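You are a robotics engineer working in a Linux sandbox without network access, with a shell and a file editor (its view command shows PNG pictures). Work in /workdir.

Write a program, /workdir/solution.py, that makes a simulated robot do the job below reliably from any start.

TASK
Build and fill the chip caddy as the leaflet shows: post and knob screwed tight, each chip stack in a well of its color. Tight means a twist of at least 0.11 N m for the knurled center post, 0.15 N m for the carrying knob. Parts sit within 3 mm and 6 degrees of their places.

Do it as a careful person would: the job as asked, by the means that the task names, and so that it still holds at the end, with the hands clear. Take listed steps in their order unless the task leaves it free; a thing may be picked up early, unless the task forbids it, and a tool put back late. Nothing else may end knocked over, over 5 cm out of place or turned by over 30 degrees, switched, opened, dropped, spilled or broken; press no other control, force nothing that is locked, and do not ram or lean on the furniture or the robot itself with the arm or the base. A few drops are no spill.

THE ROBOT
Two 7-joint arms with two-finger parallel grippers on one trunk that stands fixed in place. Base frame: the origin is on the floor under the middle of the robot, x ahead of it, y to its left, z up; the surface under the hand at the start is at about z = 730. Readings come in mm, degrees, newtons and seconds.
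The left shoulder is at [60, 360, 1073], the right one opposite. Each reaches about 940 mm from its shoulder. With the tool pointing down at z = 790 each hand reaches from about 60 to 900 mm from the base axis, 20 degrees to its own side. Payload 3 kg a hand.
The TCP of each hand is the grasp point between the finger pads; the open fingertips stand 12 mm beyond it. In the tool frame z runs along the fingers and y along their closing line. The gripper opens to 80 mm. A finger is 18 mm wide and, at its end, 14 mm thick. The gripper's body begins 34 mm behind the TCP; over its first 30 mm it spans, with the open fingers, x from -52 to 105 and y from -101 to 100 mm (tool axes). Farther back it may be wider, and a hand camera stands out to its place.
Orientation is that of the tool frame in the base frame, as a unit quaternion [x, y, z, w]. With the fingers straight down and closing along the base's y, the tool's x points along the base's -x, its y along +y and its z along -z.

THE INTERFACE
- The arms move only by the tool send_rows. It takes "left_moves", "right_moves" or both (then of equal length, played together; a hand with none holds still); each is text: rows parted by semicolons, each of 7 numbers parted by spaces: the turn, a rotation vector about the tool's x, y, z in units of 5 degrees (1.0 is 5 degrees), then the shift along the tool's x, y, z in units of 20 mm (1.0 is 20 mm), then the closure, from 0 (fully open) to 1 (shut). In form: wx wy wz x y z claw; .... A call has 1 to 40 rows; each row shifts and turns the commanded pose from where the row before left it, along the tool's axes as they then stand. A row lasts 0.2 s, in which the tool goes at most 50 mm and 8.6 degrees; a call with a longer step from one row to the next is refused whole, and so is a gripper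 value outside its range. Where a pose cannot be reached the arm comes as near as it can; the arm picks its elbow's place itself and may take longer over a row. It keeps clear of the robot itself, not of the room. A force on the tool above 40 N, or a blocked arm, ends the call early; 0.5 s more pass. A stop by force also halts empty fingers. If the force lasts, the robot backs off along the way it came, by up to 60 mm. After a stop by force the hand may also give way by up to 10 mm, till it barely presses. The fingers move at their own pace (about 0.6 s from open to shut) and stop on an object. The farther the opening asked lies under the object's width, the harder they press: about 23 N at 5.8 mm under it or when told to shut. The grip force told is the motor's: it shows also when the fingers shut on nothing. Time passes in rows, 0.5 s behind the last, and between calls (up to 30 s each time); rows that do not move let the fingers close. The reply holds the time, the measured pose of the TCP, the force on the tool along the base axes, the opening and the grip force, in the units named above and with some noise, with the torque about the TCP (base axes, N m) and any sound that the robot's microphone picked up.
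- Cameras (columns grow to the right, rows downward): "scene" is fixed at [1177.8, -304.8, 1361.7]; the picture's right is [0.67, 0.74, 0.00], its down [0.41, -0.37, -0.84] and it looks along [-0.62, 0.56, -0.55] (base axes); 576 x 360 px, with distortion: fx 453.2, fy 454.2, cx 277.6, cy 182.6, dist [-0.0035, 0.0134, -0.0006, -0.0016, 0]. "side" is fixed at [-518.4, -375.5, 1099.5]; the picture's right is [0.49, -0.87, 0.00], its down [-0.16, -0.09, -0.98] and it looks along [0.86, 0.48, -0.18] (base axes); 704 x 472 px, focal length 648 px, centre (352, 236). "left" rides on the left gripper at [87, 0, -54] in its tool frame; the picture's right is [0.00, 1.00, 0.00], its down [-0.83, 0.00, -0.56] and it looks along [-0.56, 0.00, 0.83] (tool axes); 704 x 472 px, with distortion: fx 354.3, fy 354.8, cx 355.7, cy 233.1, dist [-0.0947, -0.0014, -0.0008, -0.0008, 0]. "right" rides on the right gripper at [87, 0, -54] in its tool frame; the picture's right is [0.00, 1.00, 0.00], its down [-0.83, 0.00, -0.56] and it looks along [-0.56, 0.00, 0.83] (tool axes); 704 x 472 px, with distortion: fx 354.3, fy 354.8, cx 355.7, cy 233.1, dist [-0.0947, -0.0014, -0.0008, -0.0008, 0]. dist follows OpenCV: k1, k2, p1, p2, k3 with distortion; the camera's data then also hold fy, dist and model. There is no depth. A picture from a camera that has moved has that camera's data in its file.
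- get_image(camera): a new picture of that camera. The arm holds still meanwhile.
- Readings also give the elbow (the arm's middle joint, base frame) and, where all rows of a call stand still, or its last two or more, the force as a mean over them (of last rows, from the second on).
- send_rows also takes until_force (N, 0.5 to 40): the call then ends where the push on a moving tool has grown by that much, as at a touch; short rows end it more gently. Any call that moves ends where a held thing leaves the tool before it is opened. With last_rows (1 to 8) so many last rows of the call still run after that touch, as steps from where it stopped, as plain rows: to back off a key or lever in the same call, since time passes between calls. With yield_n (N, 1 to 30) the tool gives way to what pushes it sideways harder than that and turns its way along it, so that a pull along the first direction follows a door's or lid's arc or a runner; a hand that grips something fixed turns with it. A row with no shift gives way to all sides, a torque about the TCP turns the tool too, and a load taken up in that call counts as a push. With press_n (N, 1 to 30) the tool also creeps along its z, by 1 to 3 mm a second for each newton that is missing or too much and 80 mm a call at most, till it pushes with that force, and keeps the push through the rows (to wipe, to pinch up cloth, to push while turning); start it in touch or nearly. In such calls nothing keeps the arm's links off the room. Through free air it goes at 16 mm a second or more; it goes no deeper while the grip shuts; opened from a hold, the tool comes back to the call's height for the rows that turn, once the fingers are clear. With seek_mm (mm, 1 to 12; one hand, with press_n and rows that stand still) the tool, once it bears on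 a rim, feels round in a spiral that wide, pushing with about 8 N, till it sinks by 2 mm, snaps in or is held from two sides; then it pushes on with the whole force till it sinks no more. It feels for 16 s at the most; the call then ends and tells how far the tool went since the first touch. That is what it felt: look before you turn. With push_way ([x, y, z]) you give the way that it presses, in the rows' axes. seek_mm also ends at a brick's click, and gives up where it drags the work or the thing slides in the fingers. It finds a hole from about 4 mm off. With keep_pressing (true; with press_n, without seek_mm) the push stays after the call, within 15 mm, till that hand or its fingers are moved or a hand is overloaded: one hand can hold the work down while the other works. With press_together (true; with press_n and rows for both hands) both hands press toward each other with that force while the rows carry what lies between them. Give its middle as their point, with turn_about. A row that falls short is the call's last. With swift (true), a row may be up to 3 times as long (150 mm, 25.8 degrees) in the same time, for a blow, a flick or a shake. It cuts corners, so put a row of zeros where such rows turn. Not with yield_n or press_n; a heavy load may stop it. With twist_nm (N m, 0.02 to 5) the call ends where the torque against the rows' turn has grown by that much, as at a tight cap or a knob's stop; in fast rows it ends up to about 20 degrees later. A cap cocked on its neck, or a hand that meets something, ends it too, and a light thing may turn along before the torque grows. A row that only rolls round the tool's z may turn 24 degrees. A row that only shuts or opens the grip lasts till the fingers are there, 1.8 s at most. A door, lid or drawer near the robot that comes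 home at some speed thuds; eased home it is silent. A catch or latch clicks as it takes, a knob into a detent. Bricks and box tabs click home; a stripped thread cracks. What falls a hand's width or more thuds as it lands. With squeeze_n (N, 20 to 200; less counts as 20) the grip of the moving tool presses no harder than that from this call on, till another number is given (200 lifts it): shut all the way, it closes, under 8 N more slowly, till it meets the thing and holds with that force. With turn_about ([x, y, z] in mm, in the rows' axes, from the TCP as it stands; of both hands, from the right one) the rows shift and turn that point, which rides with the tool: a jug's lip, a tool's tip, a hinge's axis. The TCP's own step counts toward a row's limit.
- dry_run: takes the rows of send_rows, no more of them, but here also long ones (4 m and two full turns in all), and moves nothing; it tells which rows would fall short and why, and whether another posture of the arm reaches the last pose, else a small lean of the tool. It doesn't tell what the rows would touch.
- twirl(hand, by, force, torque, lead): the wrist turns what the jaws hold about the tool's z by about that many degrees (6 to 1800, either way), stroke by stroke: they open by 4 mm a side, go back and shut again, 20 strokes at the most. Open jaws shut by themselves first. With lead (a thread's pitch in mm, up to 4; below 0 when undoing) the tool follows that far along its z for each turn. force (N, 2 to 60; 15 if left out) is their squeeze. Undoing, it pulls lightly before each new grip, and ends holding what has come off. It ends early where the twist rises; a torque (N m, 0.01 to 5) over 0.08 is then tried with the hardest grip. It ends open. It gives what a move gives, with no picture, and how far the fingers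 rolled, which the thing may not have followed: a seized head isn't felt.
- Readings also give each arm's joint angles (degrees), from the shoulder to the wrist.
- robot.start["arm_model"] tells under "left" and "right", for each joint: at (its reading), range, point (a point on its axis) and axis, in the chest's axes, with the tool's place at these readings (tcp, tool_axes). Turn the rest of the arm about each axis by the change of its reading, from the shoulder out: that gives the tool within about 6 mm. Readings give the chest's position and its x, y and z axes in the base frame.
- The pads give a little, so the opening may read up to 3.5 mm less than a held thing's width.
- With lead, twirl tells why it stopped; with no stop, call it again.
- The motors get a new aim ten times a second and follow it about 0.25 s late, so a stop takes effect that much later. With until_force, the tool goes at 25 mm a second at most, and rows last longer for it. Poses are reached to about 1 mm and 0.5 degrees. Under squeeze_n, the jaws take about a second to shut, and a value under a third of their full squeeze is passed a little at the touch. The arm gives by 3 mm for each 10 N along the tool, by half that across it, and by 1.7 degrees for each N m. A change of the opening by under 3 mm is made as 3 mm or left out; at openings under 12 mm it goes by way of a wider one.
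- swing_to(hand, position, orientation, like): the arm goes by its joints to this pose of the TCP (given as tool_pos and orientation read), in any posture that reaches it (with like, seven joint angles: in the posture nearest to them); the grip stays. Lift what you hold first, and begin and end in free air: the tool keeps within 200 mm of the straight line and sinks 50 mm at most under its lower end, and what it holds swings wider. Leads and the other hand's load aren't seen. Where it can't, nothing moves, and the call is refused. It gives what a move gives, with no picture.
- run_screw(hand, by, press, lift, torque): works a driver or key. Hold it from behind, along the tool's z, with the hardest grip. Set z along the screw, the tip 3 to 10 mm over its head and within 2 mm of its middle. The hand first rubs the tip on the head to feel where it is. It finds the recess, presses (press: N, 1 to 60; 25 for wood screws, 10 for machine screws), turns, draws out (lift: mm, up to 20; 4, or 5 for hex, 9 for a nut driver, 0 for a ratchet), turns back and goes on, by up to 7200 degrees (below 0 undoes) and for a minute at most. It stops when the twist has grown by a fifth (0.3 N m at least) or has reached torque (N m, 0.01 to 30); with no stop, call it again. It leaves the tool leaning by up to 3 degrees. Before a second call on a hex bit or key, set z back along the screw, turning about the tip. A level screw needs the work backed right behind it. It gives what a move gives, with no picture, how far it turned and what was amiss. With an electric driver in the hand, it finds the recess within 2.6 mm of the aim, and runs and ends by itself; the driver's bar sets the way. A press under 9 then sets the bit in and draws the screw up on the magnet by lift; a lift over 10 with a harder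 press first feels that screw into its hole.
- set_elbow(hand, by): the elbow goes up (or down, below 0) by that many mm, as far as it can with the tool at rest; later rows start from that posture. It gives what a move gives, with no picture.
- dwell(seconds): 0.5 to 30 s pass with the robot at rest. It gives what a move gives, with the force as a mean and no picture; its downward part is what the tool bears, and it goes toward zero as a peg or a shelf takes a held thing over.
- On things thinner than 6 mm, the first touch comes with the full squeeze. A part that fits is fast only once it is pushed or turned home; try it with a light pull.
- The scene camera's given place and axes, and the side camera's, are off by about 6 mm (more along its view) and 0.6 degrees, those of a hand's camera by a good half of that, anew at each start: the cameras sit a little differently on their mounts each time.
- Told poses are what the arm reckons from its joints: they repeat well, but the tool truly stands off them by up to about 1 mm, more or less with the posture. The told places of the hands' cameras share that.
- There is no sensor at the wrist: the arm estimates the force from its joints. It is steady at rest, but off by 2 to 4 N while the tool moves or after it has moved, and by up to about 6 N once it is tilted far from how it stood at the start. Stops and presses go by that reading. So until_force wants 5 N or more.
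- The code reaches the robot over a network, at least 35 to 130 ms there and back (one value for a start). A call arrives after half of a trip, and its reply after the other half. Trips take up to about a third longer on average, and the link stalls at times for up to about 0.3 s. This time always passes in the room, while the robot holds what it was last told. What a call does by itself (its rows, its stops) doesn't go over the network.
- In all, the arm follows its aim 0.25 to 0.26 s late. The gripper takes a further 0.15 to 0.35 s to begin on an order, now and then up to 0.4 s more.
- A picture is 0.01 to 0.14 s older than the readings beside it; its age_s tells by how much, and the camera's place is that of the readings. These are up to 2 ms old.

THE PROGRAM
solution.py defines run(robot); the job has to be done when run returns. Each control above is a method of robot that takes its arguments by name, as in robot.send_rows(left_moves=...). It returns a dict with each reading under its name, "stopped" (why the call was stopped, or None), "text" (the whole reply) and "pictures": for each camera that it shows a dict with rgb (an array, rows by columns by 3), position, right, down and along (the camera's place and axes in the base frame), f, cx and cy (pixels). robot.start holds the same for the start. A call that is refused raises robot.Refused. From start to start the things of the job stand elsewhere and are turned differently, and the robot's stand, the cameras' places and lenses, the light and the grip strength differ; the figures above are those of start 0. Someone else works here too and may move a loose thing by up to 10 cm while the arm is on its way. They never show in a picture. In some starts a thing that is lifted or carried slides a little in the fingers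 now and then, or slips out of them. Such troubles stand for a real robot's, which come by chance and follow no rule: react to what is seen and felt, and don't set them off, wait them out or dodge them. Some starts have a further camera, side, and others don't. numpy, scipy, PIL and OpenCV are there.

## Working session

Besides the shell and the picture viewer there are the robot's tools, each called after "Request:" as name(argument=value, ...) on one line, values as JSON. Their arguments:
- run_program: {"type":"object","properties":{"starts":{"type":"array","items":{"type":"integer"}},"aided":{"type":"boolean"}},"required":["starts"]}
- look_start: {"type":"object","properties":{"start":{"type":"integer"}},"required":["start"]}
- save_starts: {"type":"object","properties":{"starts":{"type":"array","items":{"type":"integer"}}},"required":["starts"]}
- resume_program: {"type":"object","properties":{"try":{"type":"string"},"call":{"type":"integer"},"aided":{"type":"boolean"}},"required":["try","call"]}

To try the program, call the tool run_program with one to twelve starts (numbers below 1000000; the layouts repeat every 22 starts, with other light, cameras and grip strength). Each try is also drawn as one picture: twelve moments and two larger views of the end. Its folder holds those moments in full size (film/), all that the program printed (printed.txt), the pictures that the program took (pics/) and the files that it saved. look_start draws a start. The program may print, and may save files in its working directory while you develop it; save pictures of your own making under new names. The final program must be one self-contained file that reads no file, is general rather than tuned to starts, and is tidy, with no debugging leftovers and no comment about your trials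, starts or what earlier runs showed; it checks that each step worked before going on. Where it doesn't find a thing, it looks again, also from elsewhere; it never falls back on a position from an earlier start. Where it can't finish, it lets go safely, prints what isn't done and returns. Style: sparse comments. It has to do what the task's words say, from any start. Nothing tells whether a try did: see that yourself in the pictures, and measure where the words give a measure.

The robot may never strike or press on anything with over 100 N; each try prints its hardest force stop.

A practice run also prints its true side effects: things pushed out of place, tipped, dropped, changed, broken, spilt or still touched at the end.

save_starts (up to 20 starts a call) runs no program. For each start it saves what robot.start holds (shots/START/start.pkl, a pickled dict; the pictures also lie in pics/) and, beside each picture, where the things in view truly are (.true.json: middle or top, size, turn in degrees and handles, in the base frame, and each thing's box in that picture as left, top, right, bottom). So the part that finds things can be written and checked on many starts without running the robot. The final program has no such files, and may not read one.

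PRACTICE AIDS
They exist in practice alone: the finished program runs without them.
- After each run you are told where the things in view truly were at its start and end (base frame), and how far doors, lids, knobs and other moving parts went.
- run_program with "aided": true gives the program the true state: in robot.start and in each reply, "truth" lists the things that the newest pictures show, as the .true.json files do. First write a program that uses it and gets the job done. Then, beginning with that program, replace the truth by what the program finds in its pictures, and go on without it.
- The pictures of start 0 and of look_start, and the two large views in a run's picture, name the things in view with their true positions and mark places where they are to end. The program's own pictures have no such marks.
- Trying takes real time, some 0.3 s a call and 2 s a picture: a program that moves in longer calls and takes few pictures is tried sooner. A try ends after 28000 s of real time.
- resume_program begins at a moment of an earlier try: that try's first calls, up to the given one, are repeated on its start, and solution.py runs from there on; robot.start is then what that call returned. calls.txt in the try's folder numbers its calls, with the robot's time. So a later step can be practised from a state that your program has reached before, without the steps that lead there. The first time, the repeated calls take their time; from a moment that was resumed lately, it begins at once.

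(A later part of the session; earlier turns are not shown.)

View /workdir/v/a.png

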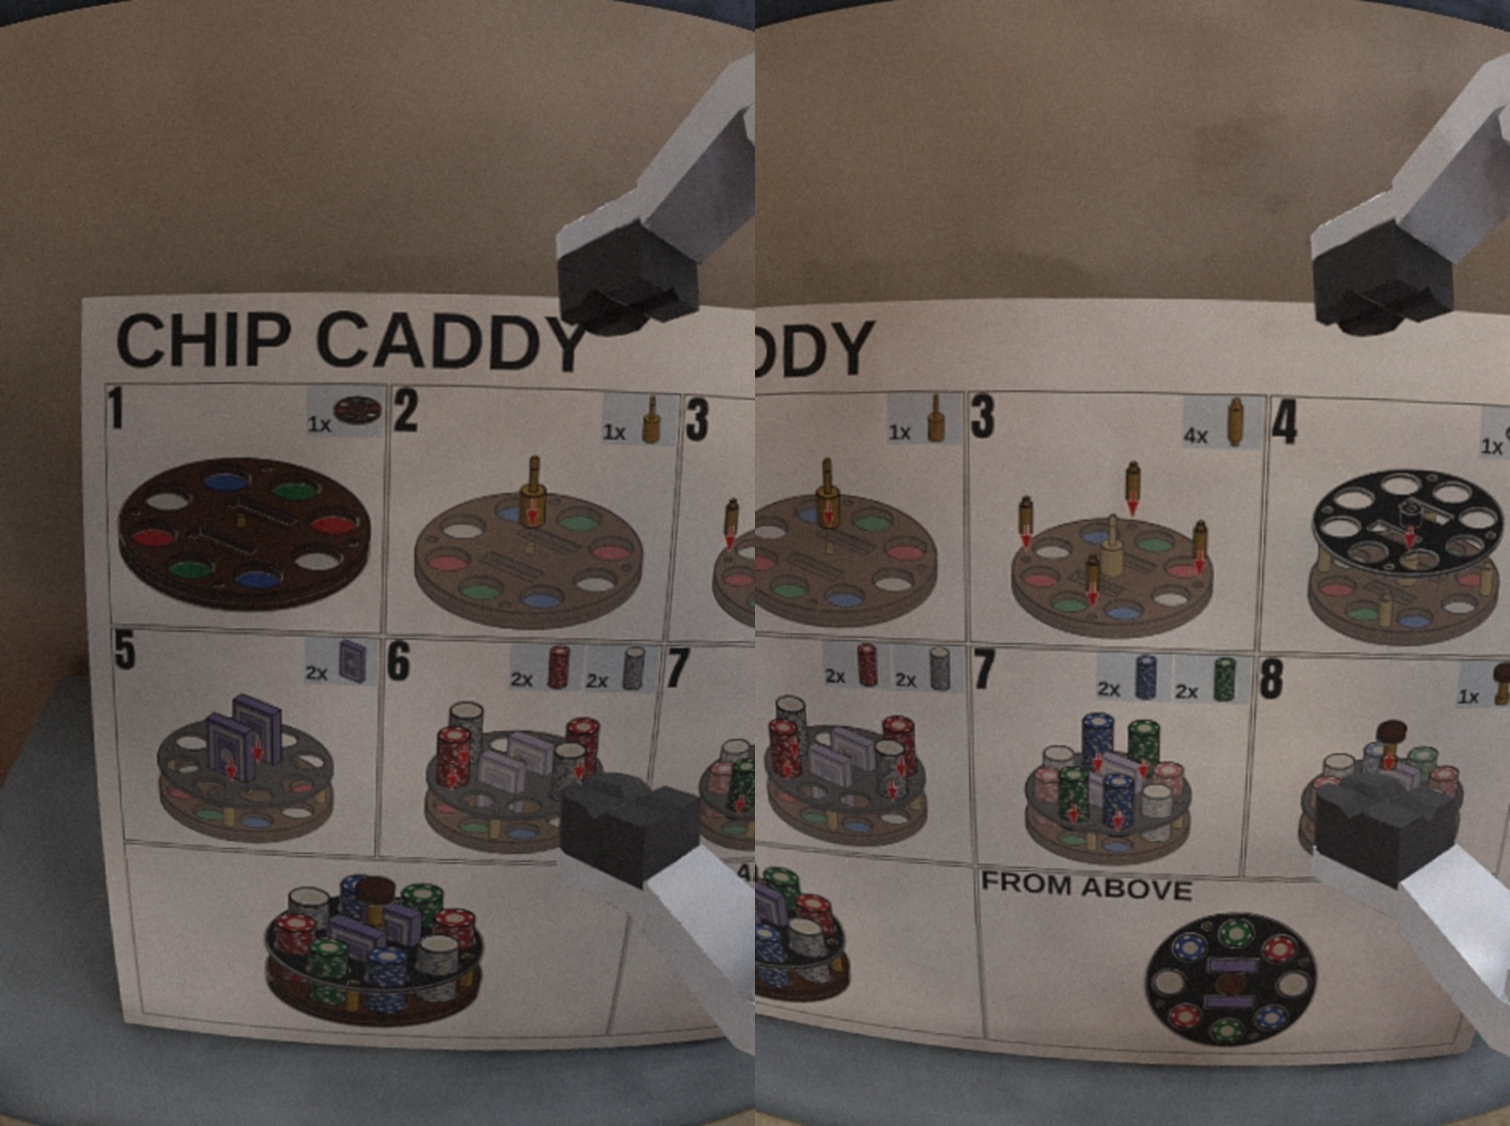

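View /workdir/v/b.png

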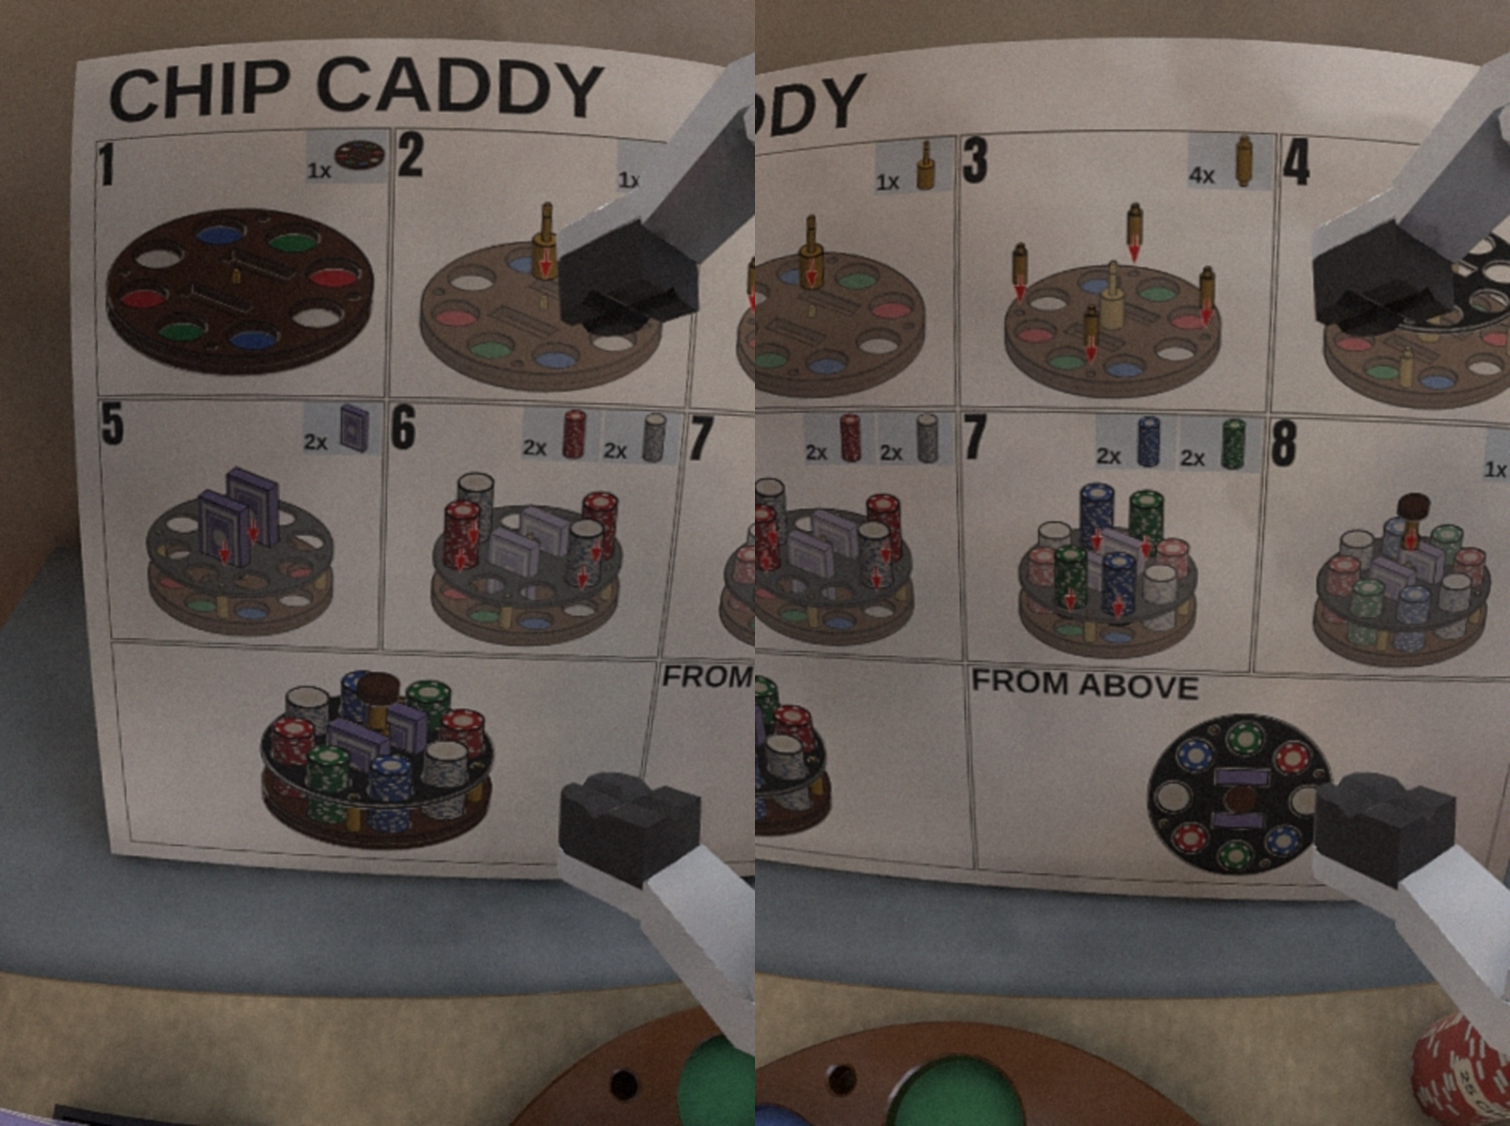

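View /workdir/v/c.png

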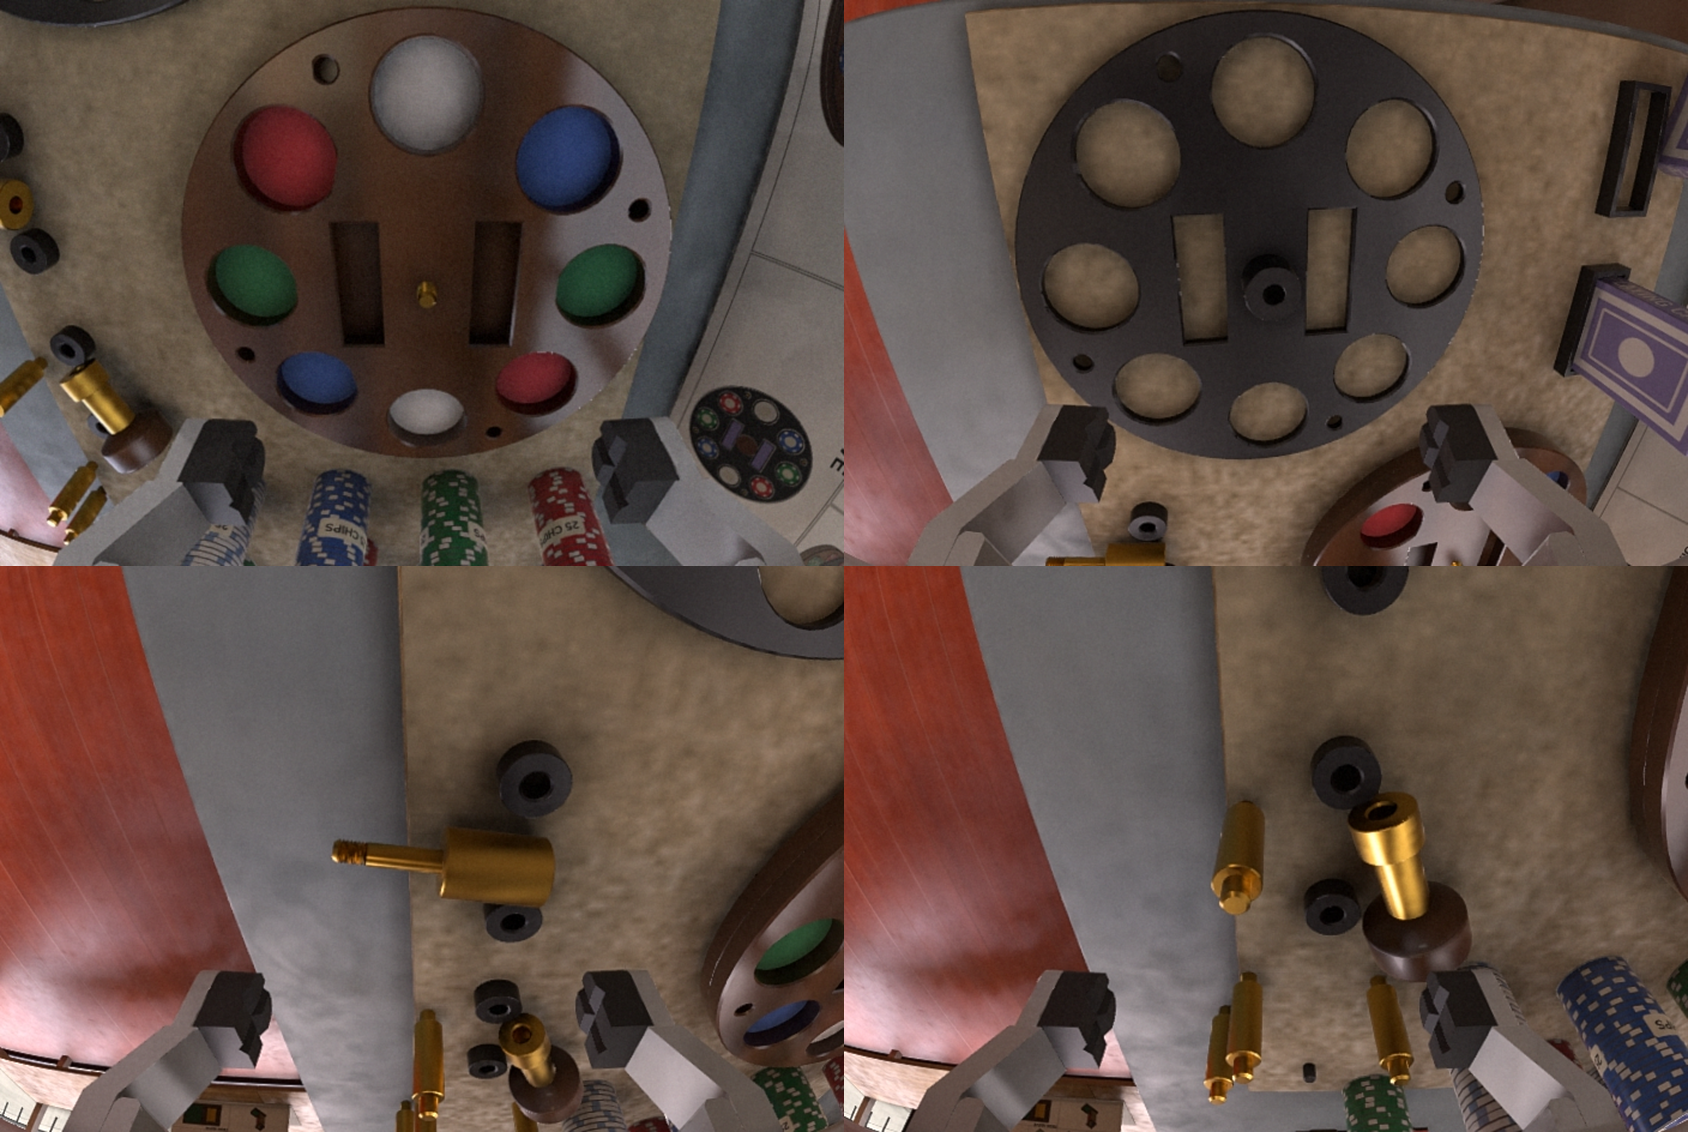

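```bash
cd /workdir; cat > dev/x0.py <<'E'
import numpy as np, os, sys, time, json, pickle
from scipy.spatial.transform import Rotation as Rot
np.set_printoptions(suppress=True,precision=2,linewidth=160)
CAM=np.array([87,0,-54.]); 
CR=np.array([[0,1,0],[-0.8266,0,-0.5628],[-0.5628,0,0.8266]]).T
DOWN=np.diag([-1.,1,-1])
def rz(d): return Rot.from_euler('z',d,degrees=True).as_matrix()
def ry(d): return Rot.from_euler('y',d,degrees=True).as_matrix()
def rx(d): return Rot.from_euler('x',d,degrees=True).as_matrix()
class A:
    def __init__(s,robot):
        s.r=robot; s.last=robot.start; s.claw={'left':0,'right':0}; s.log=[]
    def pose(s,h): return np.array(s.last[h+'_tool_pos']),Rot.from_quat(s.last[h+'_orientation']).as_matrix()
    def call(s,name,**k):
        t=time.time()
        o=getattr(s.r,name)(**k)
        if 'left_tool_pos' in o: s.last=o
        s.dt=time.time()-t
        return o
    def show(s,h,tag=''):
        l=s.last
        extra=[x for x in l['text'].split('\n') if not x.startswith(('left_','right_','chest','time','left joints','right joints'))]
        print(tag,'t',l['time'],np.array(l[h+'_tool_pos']),'F',l[h+'_ft_force'],'T',l[h+'_torque'],'w',l[h+'_grip_width'],l[h+'_grip_force'],l['stopped'],extra,'%.1fs'%s.dt)
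    def go(s,h,p,R=None,step=35,claw=None,wait=0,quiet=False,**k):
        p0,R0=s.pose(h); p=np.array(p,float)
        if R is None: R=R0
        if claw is not None: s.claw[h]=claw
        rv=Rot.from_matrix(R0.T@R).as_rotvec()
        n=int(max(np.linalg.norm(p-p0)/step,np.degrees(np.linalg.norm(rv))/8,0))+1
        rows=[];Rc=R0
        for i in range(n):
            d=Rc.T@((p-p0)/n); rows.append(' '.join('%.5f'%v for v in [*(np.degrees(rv)/n/5),*(d/20),s.claw[h]]))
            Rc=Rc@Rot.from_rotvec(rv/n).as_matrix()
        rows+=['0 0 0 0 0 0 %.4f'%s.claw[h]]*wait
        s.call('send_rows',**{h+'_moves':';'.join(rows)},**k)
        p1,R1=s.pose(h)
        if not quiet: s.show(h,'go %s err %s %s'%(h,(p1-p),np.degrees(Rot.from_matrix(R1@R.T).as_rotvec())))
    def still(s,h,n=1,claw=None,**k):
        if claw is not None: s.claw[h]=claw
        s.call('send_rows',**{h+'_moves':';'.join(['0 0 0 0 0 0 %.4f'%s.claw[h]]*n)},**k); s.show(h,'still')
    def pic(s,c): return s.call('get_image',camera=c)
    def lookpose(s,c,t,up):
        c=np.array(c,float);a=np.array(t,float)-c;a/=np.linalg.norm(a)
        r=np.cross(a,up);r/=np.linalg.norm(r);d=np.cross(a,r)
        R=Rot.from_matrix(np.array([r,d,a]).T@CR.T).as_matrix()
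        return c-R@CAM,R
    def look(s,h,c,t,up):
        s.go(h,*s.lookpose(c,t,up),wait=1)
        return s.pic(h)
E
cat > solution.py <<'E'
import sys; sys.path.insert(0,'/workdir/dev')
from x0 import *
def run(robot):
    a=A(robot); h='left'
    print([m for m in dir(robot) if not m.startswith('_')])
    a.go(h,[500,255,900],DOWN)
    for i in range(2): a.still(h)
    for d in [0.3,0.3,0.3,-0.3,-0.3,1,1,-2]:
        a.call('send_rows',left_moves='0 0 0 %f 0 0 0'%(-d/20)); a.show(h,'step %g'%d)
    for d in [0.3,0.3,0.3,-0.3,-0.3,1,1,-2]:
        a.call('send_rows',left_moves='0 0 0 0 %f 0 0'%(d/20)); a.show(h,'stepy %g'%d)
    a.call('dwell',seconds=1); a.show(h,'dwell')
    o=robot.dry_run(left_moves='0 0 0 -25 0 0 0'); print(o)
    o=robot.dry_run(left_moves='0 0 0 -5 0 0 0; 0 0 -30 0 0 0 0'); print(o)
    B=np.array([588,255,760])
    for yaw in [0,60,120,60,0,-60,-120,-60]:
        R=rz(yaw)@DOWN
        a.go(h,B+[0,0,125]+R[:,0]*10,R,wait=1); print(a.last['left_joint angles'],a.last['left_orientation'])
        a.pic(h)
    a.go(h,[480,150,1050],DOWN,wait=1)
    # right camera views the left gripper
    a.go('right',[450,-200,1000],DOWN)
    a.look('right',[480,-130,1060],[480,150,1080],[0,0,1]); print(a.last['left_tool_pos'],a.last['left_orientation'])
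    a.go(h,[480,150,1050],rz(-90)@DOWN,wait=1); a.pic('right'); print(a.last['left_tool_pos'],a.last['left_orientation'])
    a.go(h,[480,150,1050],DOWN,wait=1,claw=0.8)
    a.go(h,[480,150,1050],rz(90)@DOWN,wait=1); a.pic('right'); a.pic('left'); print(a.last['left_tool_pos'],a.last['left_orientation'])
E
```

```text
(no output)
```

Request:
run_program(starts=[0])

```text
start 0: the program ran to its end; ended at 55 s after 48 calls; force stops 0; side effects: none; picture: runs/004_start0/film.png
truly, at the start (base frame, mm): caddy base middle [588.0, 255.0, 755.0], turned 0.0 degrees; brass pillar middle [779.0, 6.0, 755.0], turned 14.0 degrees; brass pillar middle [650.0, 22.0, 764.0], turned 3.0 degrees; brass pillar middle [740.0, 20.0, 764.0], turned -178.0 degrees; brass pillar middle [743.0, 82.0, 764.0], turned 49.0 degrees; guide plate middle [370.0, 127.0, 751.0], turned 0.0 degrees; white chip stack middle [852.0, 267.0, 780.0], turned -54.0 degrees; red chip stack middle [751.0, 343.0, 780.0], turned 47.0 degrees; green chip stack middle [855.0, 96.0, 780.0], turned 84.0 degrees; blue chip stack middle [751.0, 199.0, 780.0], turned 141.0 degrees; white chip stack middle [751.0, 127.0, 780.0], turned -172.0 degrees; red chip stack middle [824.0, 199.0, 780.0], turned -125.0 degrees; green chip stack middle [751.0, 271.0, 780.0], turned -78.0 degrees; blue chip stack middle [857.0, 367.0, 780.0], turned -3.0 degrees; purple card deck middle [295.0, 358.0, 783.0], turned 157.0 degrees; purple card deck middle [411.0, 320.0, 783.0], turned 0.0 degrees
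truly, at the end (base frame, mm): caddy base middle [588.0, 255.0, 755.0], turned 0.0 degrees; brass pillar middle [779.0, 6.0, 755.0], turned 14.0 degrees; brass pillar middle [650.0, 22.0, 764.0], turned 3.0 degrees; brass pillar middle [740.0, 20.0, 764.0], turned -178.0 degrees; brass pillar middle [743.0, 82.0, 764.0], turned 49.0 degrees; guide plate middle [370.0, 127.0, 751.0], turned 0.0 degrees; white chip stack middle [852.0, 267.0, 780.0], turned -54.0 degrees; red chip stack middle [751.0, 343.0, 780.0], turned 47.0 degrees; green chip stack middle [855.0, 96.0, 780.0], turned 84.0 degrees; blue chip stack middle [751.0, 199.0, 780.0], turned 141.0 degrees; white chip stack middle [751.0, 127.0, 780.0], turned -172.0 degrees; red chip stack middle [824.0, 199.0, 780.0], turned -125.0 degrees; green chip stack middle [751.0, 271.0, 780.0], turned -78.0 degrees; blue chip stack middle [857.0, 367.0, 780.0], turned -3.0 degrees; purple card deck middle [295.0, 358.0, 783.0], turned 157.0 degrees; purple card deck middle [411.0, 320.0, 783.0], turned 0.0 degrees
2 ] [0.   0.   0.41] t 21.9 [582.5 246.1 884.8] F [-1.4, 2.6, 0.1] T [-0.26, -0.31, 0.01] w 80.0 0.1 None [] 1.5s
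[13.8, 14.4, -1.5, 130.5, 0.7, 35.1, 72.2] [-0.503, 0.864, 0.0, 0.0]
go left err [-0.1  -0.64  0.2 ] [-0.06 -0.1  -0.51] t 24.4 [592.9 245.7 885.2] F [-0.4, 0.2, -1.6] T [0.04, -0.02, -0.03] w 80.0 0.1 None [] 1.5s
[48.6, 19.5, -36.1, 127.9, 19.0, 37.5, 118.4] [0.864, -0.504, 0.001, 0.0]
go left err [1.1  0.26 0.1 ] [-0.04 -0.16  0.26] t 26.8 [584.1 246.6 885.1] F [-0.6, 2.2, -1.6] T [-0.17, -0.08, 0.11] w 80.0 0.0 None [] 2.0s
[39.0, 16.3, -26.3, 130.1, 12.2, 35.8, 63.9] [-0.502, 0.865, -0.001, 0.001]
go left err [ 0.4  0.4 -0.2] [0. 0. 0.] t 29.2 [578.4 255.4 884.8] F [-0.4, 0.4, -0.4] T [0.06, -0.04, 0.06] w 80.0 0.0 None [] 1.5s
[29.0, 14.2, -17.3, 131.7, 7.3, 34.9, 6.3] [0.0, 1.0, 0.0, 0.0]
go left err [-1.   -0.06  0.  ] [ 0.26 -0.02 -0.  ] t 31.7 [582.  263.6 885. ] F [0.3, 0.7, -1.8] T [-0.18, -0.04, 0.03] w 80.0 0.1 None [] 1.5s
[19.4, 14.0, -8.7, 131.2, 3.4, 35.0, -51.9] [0.5, 0.866, 0.002, -0.001]
go left err [ 0.7  -0.16 -0.2 ] [-0.1  -0.06  0.  ] t 34.1 [593.7 263.5 884.8] F [0.2, 1.1, -3.0] T [-0.12, 0.06, 0.03] w 80.0 0.1 None [] 2.2s
[12.5, 15.4, -2.3, 129.0, 1.2, 35.5, -110.6] [0.866, 0.5, 0.0, 0.001]
go left err [-0.1  -0.16  0.  ] [-0.14  0.21 -0.1 ] t 36.6 [582.9 263.5 885. ] F [-2.2, 1.3, -1.0] T [-0.14, -0.19, 0.01] w 80.0 0.2 None [] 1.4s
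[19.9, 14.2, -9.3, 131.0, 4.2, 35.2, -52.7] [0.501, 0.866, -0.002, -0.001]
go left err [-1.   0.9 -0.3] [-0.11 -0.11  0.46] t 39.0 [ 479.   150.9 1049.7] F [-1.8, 3.8, -3.3] T [-0.08, -0.12, 0.05] w 80.0 0.0 None [] 1.6s
go right err [-0.4  0.5  1.6] [-0.8   0.    0.34] t 40.6 [ 449.6 -199.5 1001.6] F [-0.6, 3.9, 0.7] T [-0.38, -0.11, -0.06] w 80.0 0.0 None [] 1.2s
go right err [ 1.2  -0.22  0.05] [-0.09 -0.07 -0.33] t 45.2 [ 481.2  -33.9 1025.3] F [0.3, -0.7, -6.4] T [0.47, -0.38, -0.1] w 80.0 0.1 None [] 2.8s
[479.7, 150.0, 1049.7] [-0.001, 1.0, 0.001, 0.001]
go left err [-0.3  0.2 -0.1] [ 0.08 -0.08 -0.16] t 48.5 [ 479.7  150.2 1049.9] F [0.5, 0.7, -1.0] T [-0.08, 0.01, 0.06] w 80.0 0.0 None [] 1.9s
[479.7, 150.2, 1049.9] [0.708, 0.706, 0.001, 0.0]
go left err [-0.3  0.2  0.1] [-0.34  0.11 -0.11] t 51.7 [ 479.7  150.2 1050.1] F [-1.5, 1.0, 0.0] T [-0.04, -0.15, -0.03] w 15.6 0.0 None [] 2.2s
go left err [ 0.  -0.3  0. ] [0.32 0.16 0.32] t 54.9 [ 480.   149.7 1050. ] F [-0.3, -0.1, -2.6] T [0.06, 0.02, 0.0] w 15.6 0.0 None [] 2.5s
[480.0, 149.7, 1050.0] [0.709, -0.705, -0.003, -0.001]
```

```bash
cd /workdir; head -c 5500 runs/004_start0/printed.txt; ls runs/004_start0/pics | grep png | tr '\n' ' '
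cat > dev/mont.py <<'E'
import sys,glob
from PIL import Image, ImageDraw
def mont(files,out,s=1.0,cols=2,crop=None):
    ims=[Image.open(f).convert('RGB') for f in files]
    if crop: ims=[im.crop(crop) for im in ims]
    w,h=int(max(i.width for i in ims)*s),int(max(i.height for i in ims)*s)
    W=Image.new('RGB',(w*cols,h*((len(ims)+cols-1)//cols)))
    for i,(im,f) in enumerate(zip(ims,files)):
        im=im.resize((int(im.width*s),int(im.height*s)),Image.LANCZOS); ImageDraw.Draw(im).text((4,4),f.split('/')[-1],fill=(255,255,0))
        W.paste(im,((i%cols)*w,(i//cols)*h))
    W.save(out)
if __name__=='__main__':
    run=glob.glob('/workdir/runs/%s*'%sys.argv[1])[0]; s=float(sys.argv[2]); cols=int(sys.argv[3])
    fs=[]
    for n in sys.argv[4:]: fs+=sorted(glob.glob(run+'/'+(n if '/' in n else 'pics/'+n)+'*.png'))
    mont(fs,'/workdir/v/m.png',s,cols)
E
python3 dev/mont.py 004 1.2 2 $(ls runs/004_start0/pics | grep png | tail -4 | cut -c1-3)
```

```text
['Refused', 'start']
go left err [-0.3 -0.7  0.4] [ 0.    0.   -0.11] t 2.0 [499.7 254.3 900.4] F [-1.0, -0.3, -0.8] T [0.07, -0.26, -0.07] w 80.0 0.1 None [] 1.7s
still t 2.8 [499.5 254.7 900. ] F [-1.2, -0.7, -1.3] T [0.06, -0.3, -0.04] w 80.0 0.1 None [] 0.5s
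still t 3.5 [499.5 254.7 900. ] F [-1.2, -0.7, -1.2] T [0.07, -0.29, -0.04] w 80.0 0.0 None [] 0.5s
step 0.3 t 4.3 [500.2 255.3 900.1] F [-0.2, 0.1, -1.2] T [0.02, -0.19, -0.04] w 80.0 0.1 None [] 0.5s
step 0.3 t 5.3 [500.2 255.3 900. ] F [-0.3, 0.1, -1.2] T [0.02, -0.2, -0.05] w 80.0 0.0 None [] 0.7s
step 0.3 t 6.2 [501.2 254.7 900. ] F [-1.4, 0.3, -1.4] T [0.02, -0.25, -0.06] w 80.0 0.1 None [] 1.1s
step -0.3 t 6.9 [501.2 254.7 900. ] F [-1.3, 0.3, -1.5] T [0.02, -0.25, -0.06] w 80.0 0.1 None [] 0.5s
step -0.3 t 7.7 [500.4 255.5 900.1] F [-0.1, 0.8, -0.8] T [-0.03, -0.1, -0.07] w 80.0 0.2 None [] 0.5s
step 1 t 8.5 [501.  254.8 900.1] F [-0.3, 0.8, -1.0] T [-0.02, -0.09, -0.08] w 80.0 0.1 None [] 0.5s
step 1 t 9.2 [502.6 254.9 900.1] F [-0.1, -0.1, -1.6] T [0.07, -0.11, -0.03] w 80.0 0.0 None [] 0.5s
step -2 t 10.0 [500.4 255.2 900.1] F [-0.6, 0.5, -0.9] T [0.09, -0.14, -0.03] w 80.0 0.1 None [] 0.5s
stepy 0.3 t 10.8 [500.4 255.2 899.9] F [-0.5, 0.6, -1.0] T [0.09, -0.13, -0.02] w 80.0 0.1 None [] 0.5s
stepy 0.3 t 11.5 [500.4 255.2 899.9] F [-0.6, 0.6, -1.0] T [0.09, -0.14, -0.03] w 80.0 0.0 None [] 1.1s
stepy 0.3 t 12.3 [500.4 255.2 899.9] F [-0.6, 0.5, -0.9] T [0.09, -0.14, -0.03] w 80.0 0.1 None [] 0.7s
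stepy -0.3 t 13.1 [500.4 255.2 899.9] F [-0.6, 0.6, -0.9] T [0.09, -0.13, -0.03] w 80.0 0.0 None [] 0.6s
stepy -0.3 t 13.8 [500.4 255.2 899.9] F [-0.6, 0.6, -1.0] T [0.08, -0.13, -0.02] w 80.0 0.0 None [] 0.7s
stepy 1 t 14.6 [500.2 256.8 899.9] F [-0.8, 1.6, -1.4] T [-0.09, -0.17, -0.03] w 80.0 0.0 None [] 0.7s
stepy 1 t 15.4 [500.2 256.8 900. ] F [-0.8, 1.6, -1.3] T [-0.1, -0.17, -0.03] w 80.0 0.1 None [] 0.6s
stepy -2 t 16.2 [500.3 255.3 900. ] F [-1.2, 2.3, -1.0] T [-0.12, -0.18, -0.03] w 80.0 0.0 None [] 0.7s
dwell t 17.8 [500.3 255.3 900. ] F [-1.2, 2.2, -0.9] T [-0.13, -0.18, -0.04] w 80.0 0.0 None [] 1.5s
{'stopped': None, 'text': 'left hand would fall short: row 1 (row 1: the arm is stretched; short by 140.0 mm and 0.0 degrees; no clear posture reaches the last pose from here)', 'left hand would fall short': 'row 1 (row 1: the arm is stretched; short by 140.0 mm and 0.0 degrees; no clear posture reaches the last pose from here)', 'pictures': {}}
{'stopped': None, 'text': 'every row is in reach', 'every row is in reach': '', 'pictures': {}}
go left err [0.1 0.4 0. ] [0. 0. 0.] t 19.4 [578.1 255.4 885. ] F [-0.5, -0.1, -1.0] T [-0.05, -0.1, -0.02] w 80.0 0.1 None [] 1.2s
[5.1, 13.7, 6.2, 131.7, -2.5, 34.7, 13.2] [0.0, 1.0, 0.0, 0.0]
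go left err [-0.5  -0.24 -0.2 ] [0.   0.   0.41] t 21.9 [582.5 246.1 884.8] F [-1.4, 2.6, 0.1] T [-0.26, -0.31, 0.01] w 80.0 0.1 None [] 1.5s
[13.8, 14.4, -1.5, 130.5, 0.7, 35.1, 72.2] [-0.503, 0.864, 0.0, 0.0]
go left err [-0.1  -0.64  0.2 ] [-0.06 -0.1  -0.51] t 24.4 [592.9 245.7 885.2] F [-0.4, 0.2, -1.6] T [0.04, -0.02, -0.03] w 80.0 0.1 None [] 1.5s
[48.6, 19.5, -36.1, 127.9, 19.0, 37.5, 118.4] [0.864, -0.504, 0.001, 0.0]
go left err [1.1  0.26 0.1 ] [-0.04 -0.16  0.26] t 26.8 [584.1 246.6 885.1] F [-0.6, 2.2, -1.6] T [-0.17, -0.08, 0.11] w 80.0 0.0 None [] 2.0s
[39.0, 16.3, -26.3, 130.1, 12.2, 35.8, 63.9] [-0.502, 0.865, -0.001, 0.001]
go left err [ 0.4  0.4 -0.2] [0. 0. 0.] t 29.2 [578.4 255.4 884.8] F [-0.4, 0.4, -0.4] T [0.06, -0.04, 0.06] w 80.0 0.0 None [] 1.5s
[29.0, 14.2, -17.3, 131.7, 7.3, 34.9, 6.3] [0.0, 1.0, 0.0, 0.0]
go left err [-1.   -0.06  0.  ] [ 0.26 -0.02 -0.  ] t 31.7 [582.  263.6 885. ] F [0.3, 0.7, -1.8] T [-0.18, -0.04, 0.03] w 80.0 0.1 None [] 1.5s
[19.4, 14.0, -8.7, 131.2, 3.4, 35.0, -51.9] [0.5, 0.866, 0.002, -0.001]
go left err [ 0.7  -0.16 -0.2 ] [-0.1  -0.06  0.  ] t 34.1 [593.7 263.5 884.8] F [0.2, 1.1, -3.0] T [-0.12, 0.06, 0.03] w 80.0 0.1 None [] 2.2s
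[12.5, 15.4, -2.3, 129.0, 1.2, 35.5, -110.6] [0.866, 0.5, 0.0, 0.001]
go left err [-0.1  -0.16  0.  ] [-0.14  0.21 -0.1 ] t 36.6 [582.9 263.5 885. ] F [-2.2, 1.3, -1.0] T [-0.14, -0.19, 0.01] w 80.0 0.2 None [] 1.4s
[19.9, 14.2, -9.3, 131.0, 4.2, 35.2, -52.7] [0.501, 0.866, -0.002, -0.001]
go left err [-1.   0.9 -0.3] [-0.11 -0.11  0.46] t 39.0 [ 479.   150.9 1049.7] F [-1.8, 3.8, -3.3] T [-0.08, -0.12, 0.05] w 80.0 0.0 None [] 1.6s
go right err [-0.4  0.5  1.6] [-0.8   0.    0.34] t 40.6 [ 449.6 -199.5 1001.6] F [-0.6, 3.9, 0.7] T [-0.38, -0.11, -0.06] w 80.0 0.0 None [] 1.2s
go right err [ 1.2  -0.22  0.05] [-0.09 -0.07 -0.33] t 45.2 [ 481.2  -33.9 1025.3] F [0.3, -0.7, -6.4] T [0.47, -0.38, -0.1] w 80.0 0.1 None [] 2.8s
[479.7, 150.0, 1049.7] [-0.001, 1.0, 0.001, 0.001]
go left err [-0.3  0.2 -0.1] [ 0.08 -0.08 -0.16] t 48.5 [ 479.7  150.2 1049.9] F [0.5, 0.7, -1.0] T [-0.08, 0.01, 0.06] w 80.0 0.0 None [] 1.9s
[479.7, 150.2, 1049.9] [0.708, 0.706, 0.001, 0.0]
go left err [-0.3  0.2  0.1] [-0.34  0.11 -0.11] t 51.7 [ 479.7  150.2 1050.1] F [-1.5, 1.0, 0.0] T [-0.04, -0.15, -0.03] w 15.6 0.0 None [] 2.2s
go left err [ 0.  -0.3  0. ] [0.32 0.16 0.32] t 54.9 [ 480.   149.7 1050. ] F [-0.3, -0.1, -2.6] T [0.06, 0.02, 0.0] w 15.6 0.0 None [] 2.5s
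[480.0, 149.7, 1050.0] [0.709, -0.705, -0.003, -0.001]
000_left.png 000_right.png 000_scene.png 000_side.png 027_left.png 030_left.png 032_left.png 034_left.png 037_left.png 039_left.png 041_left.png 044_left.png 049_right.png 051_right.png 055_right.png 056_left.png 
```

View /workdir/v/m.png

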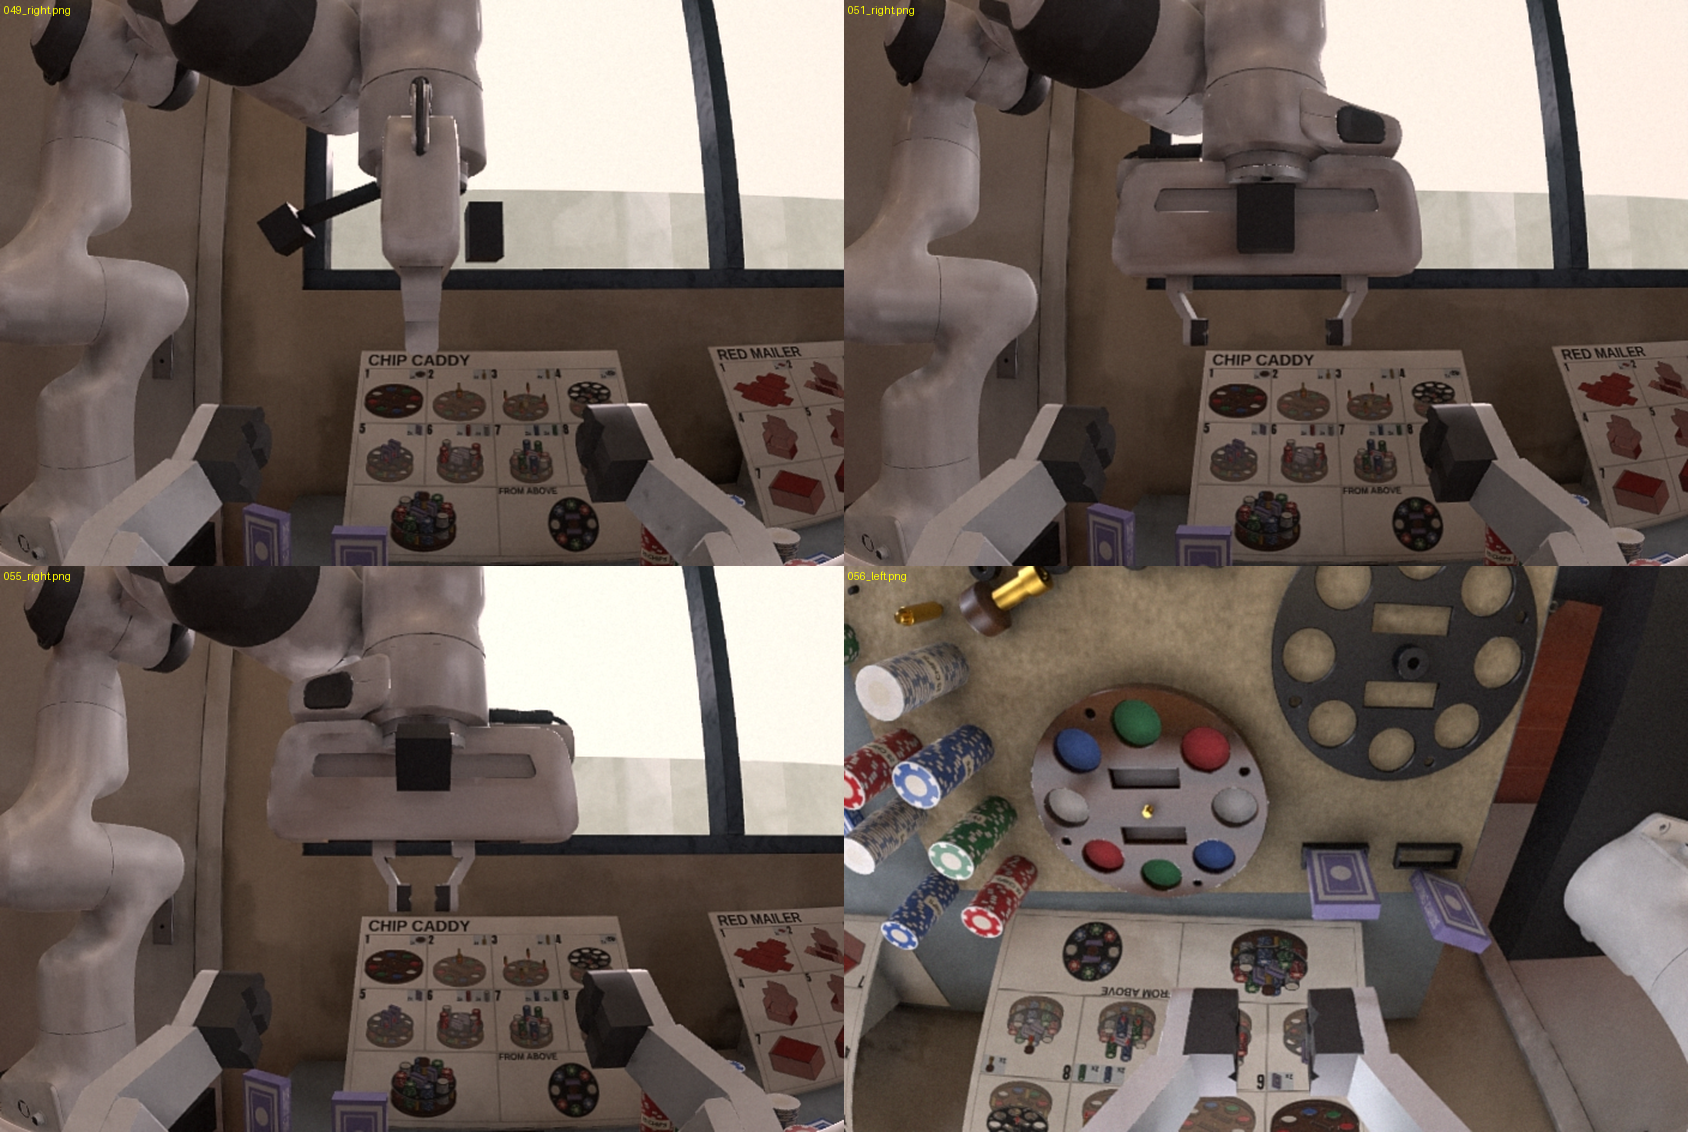

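```bash
cd /workdir; python3 dev/mont.py 004 1.2 2 027 030 032 039
```

```text
(no output)
```

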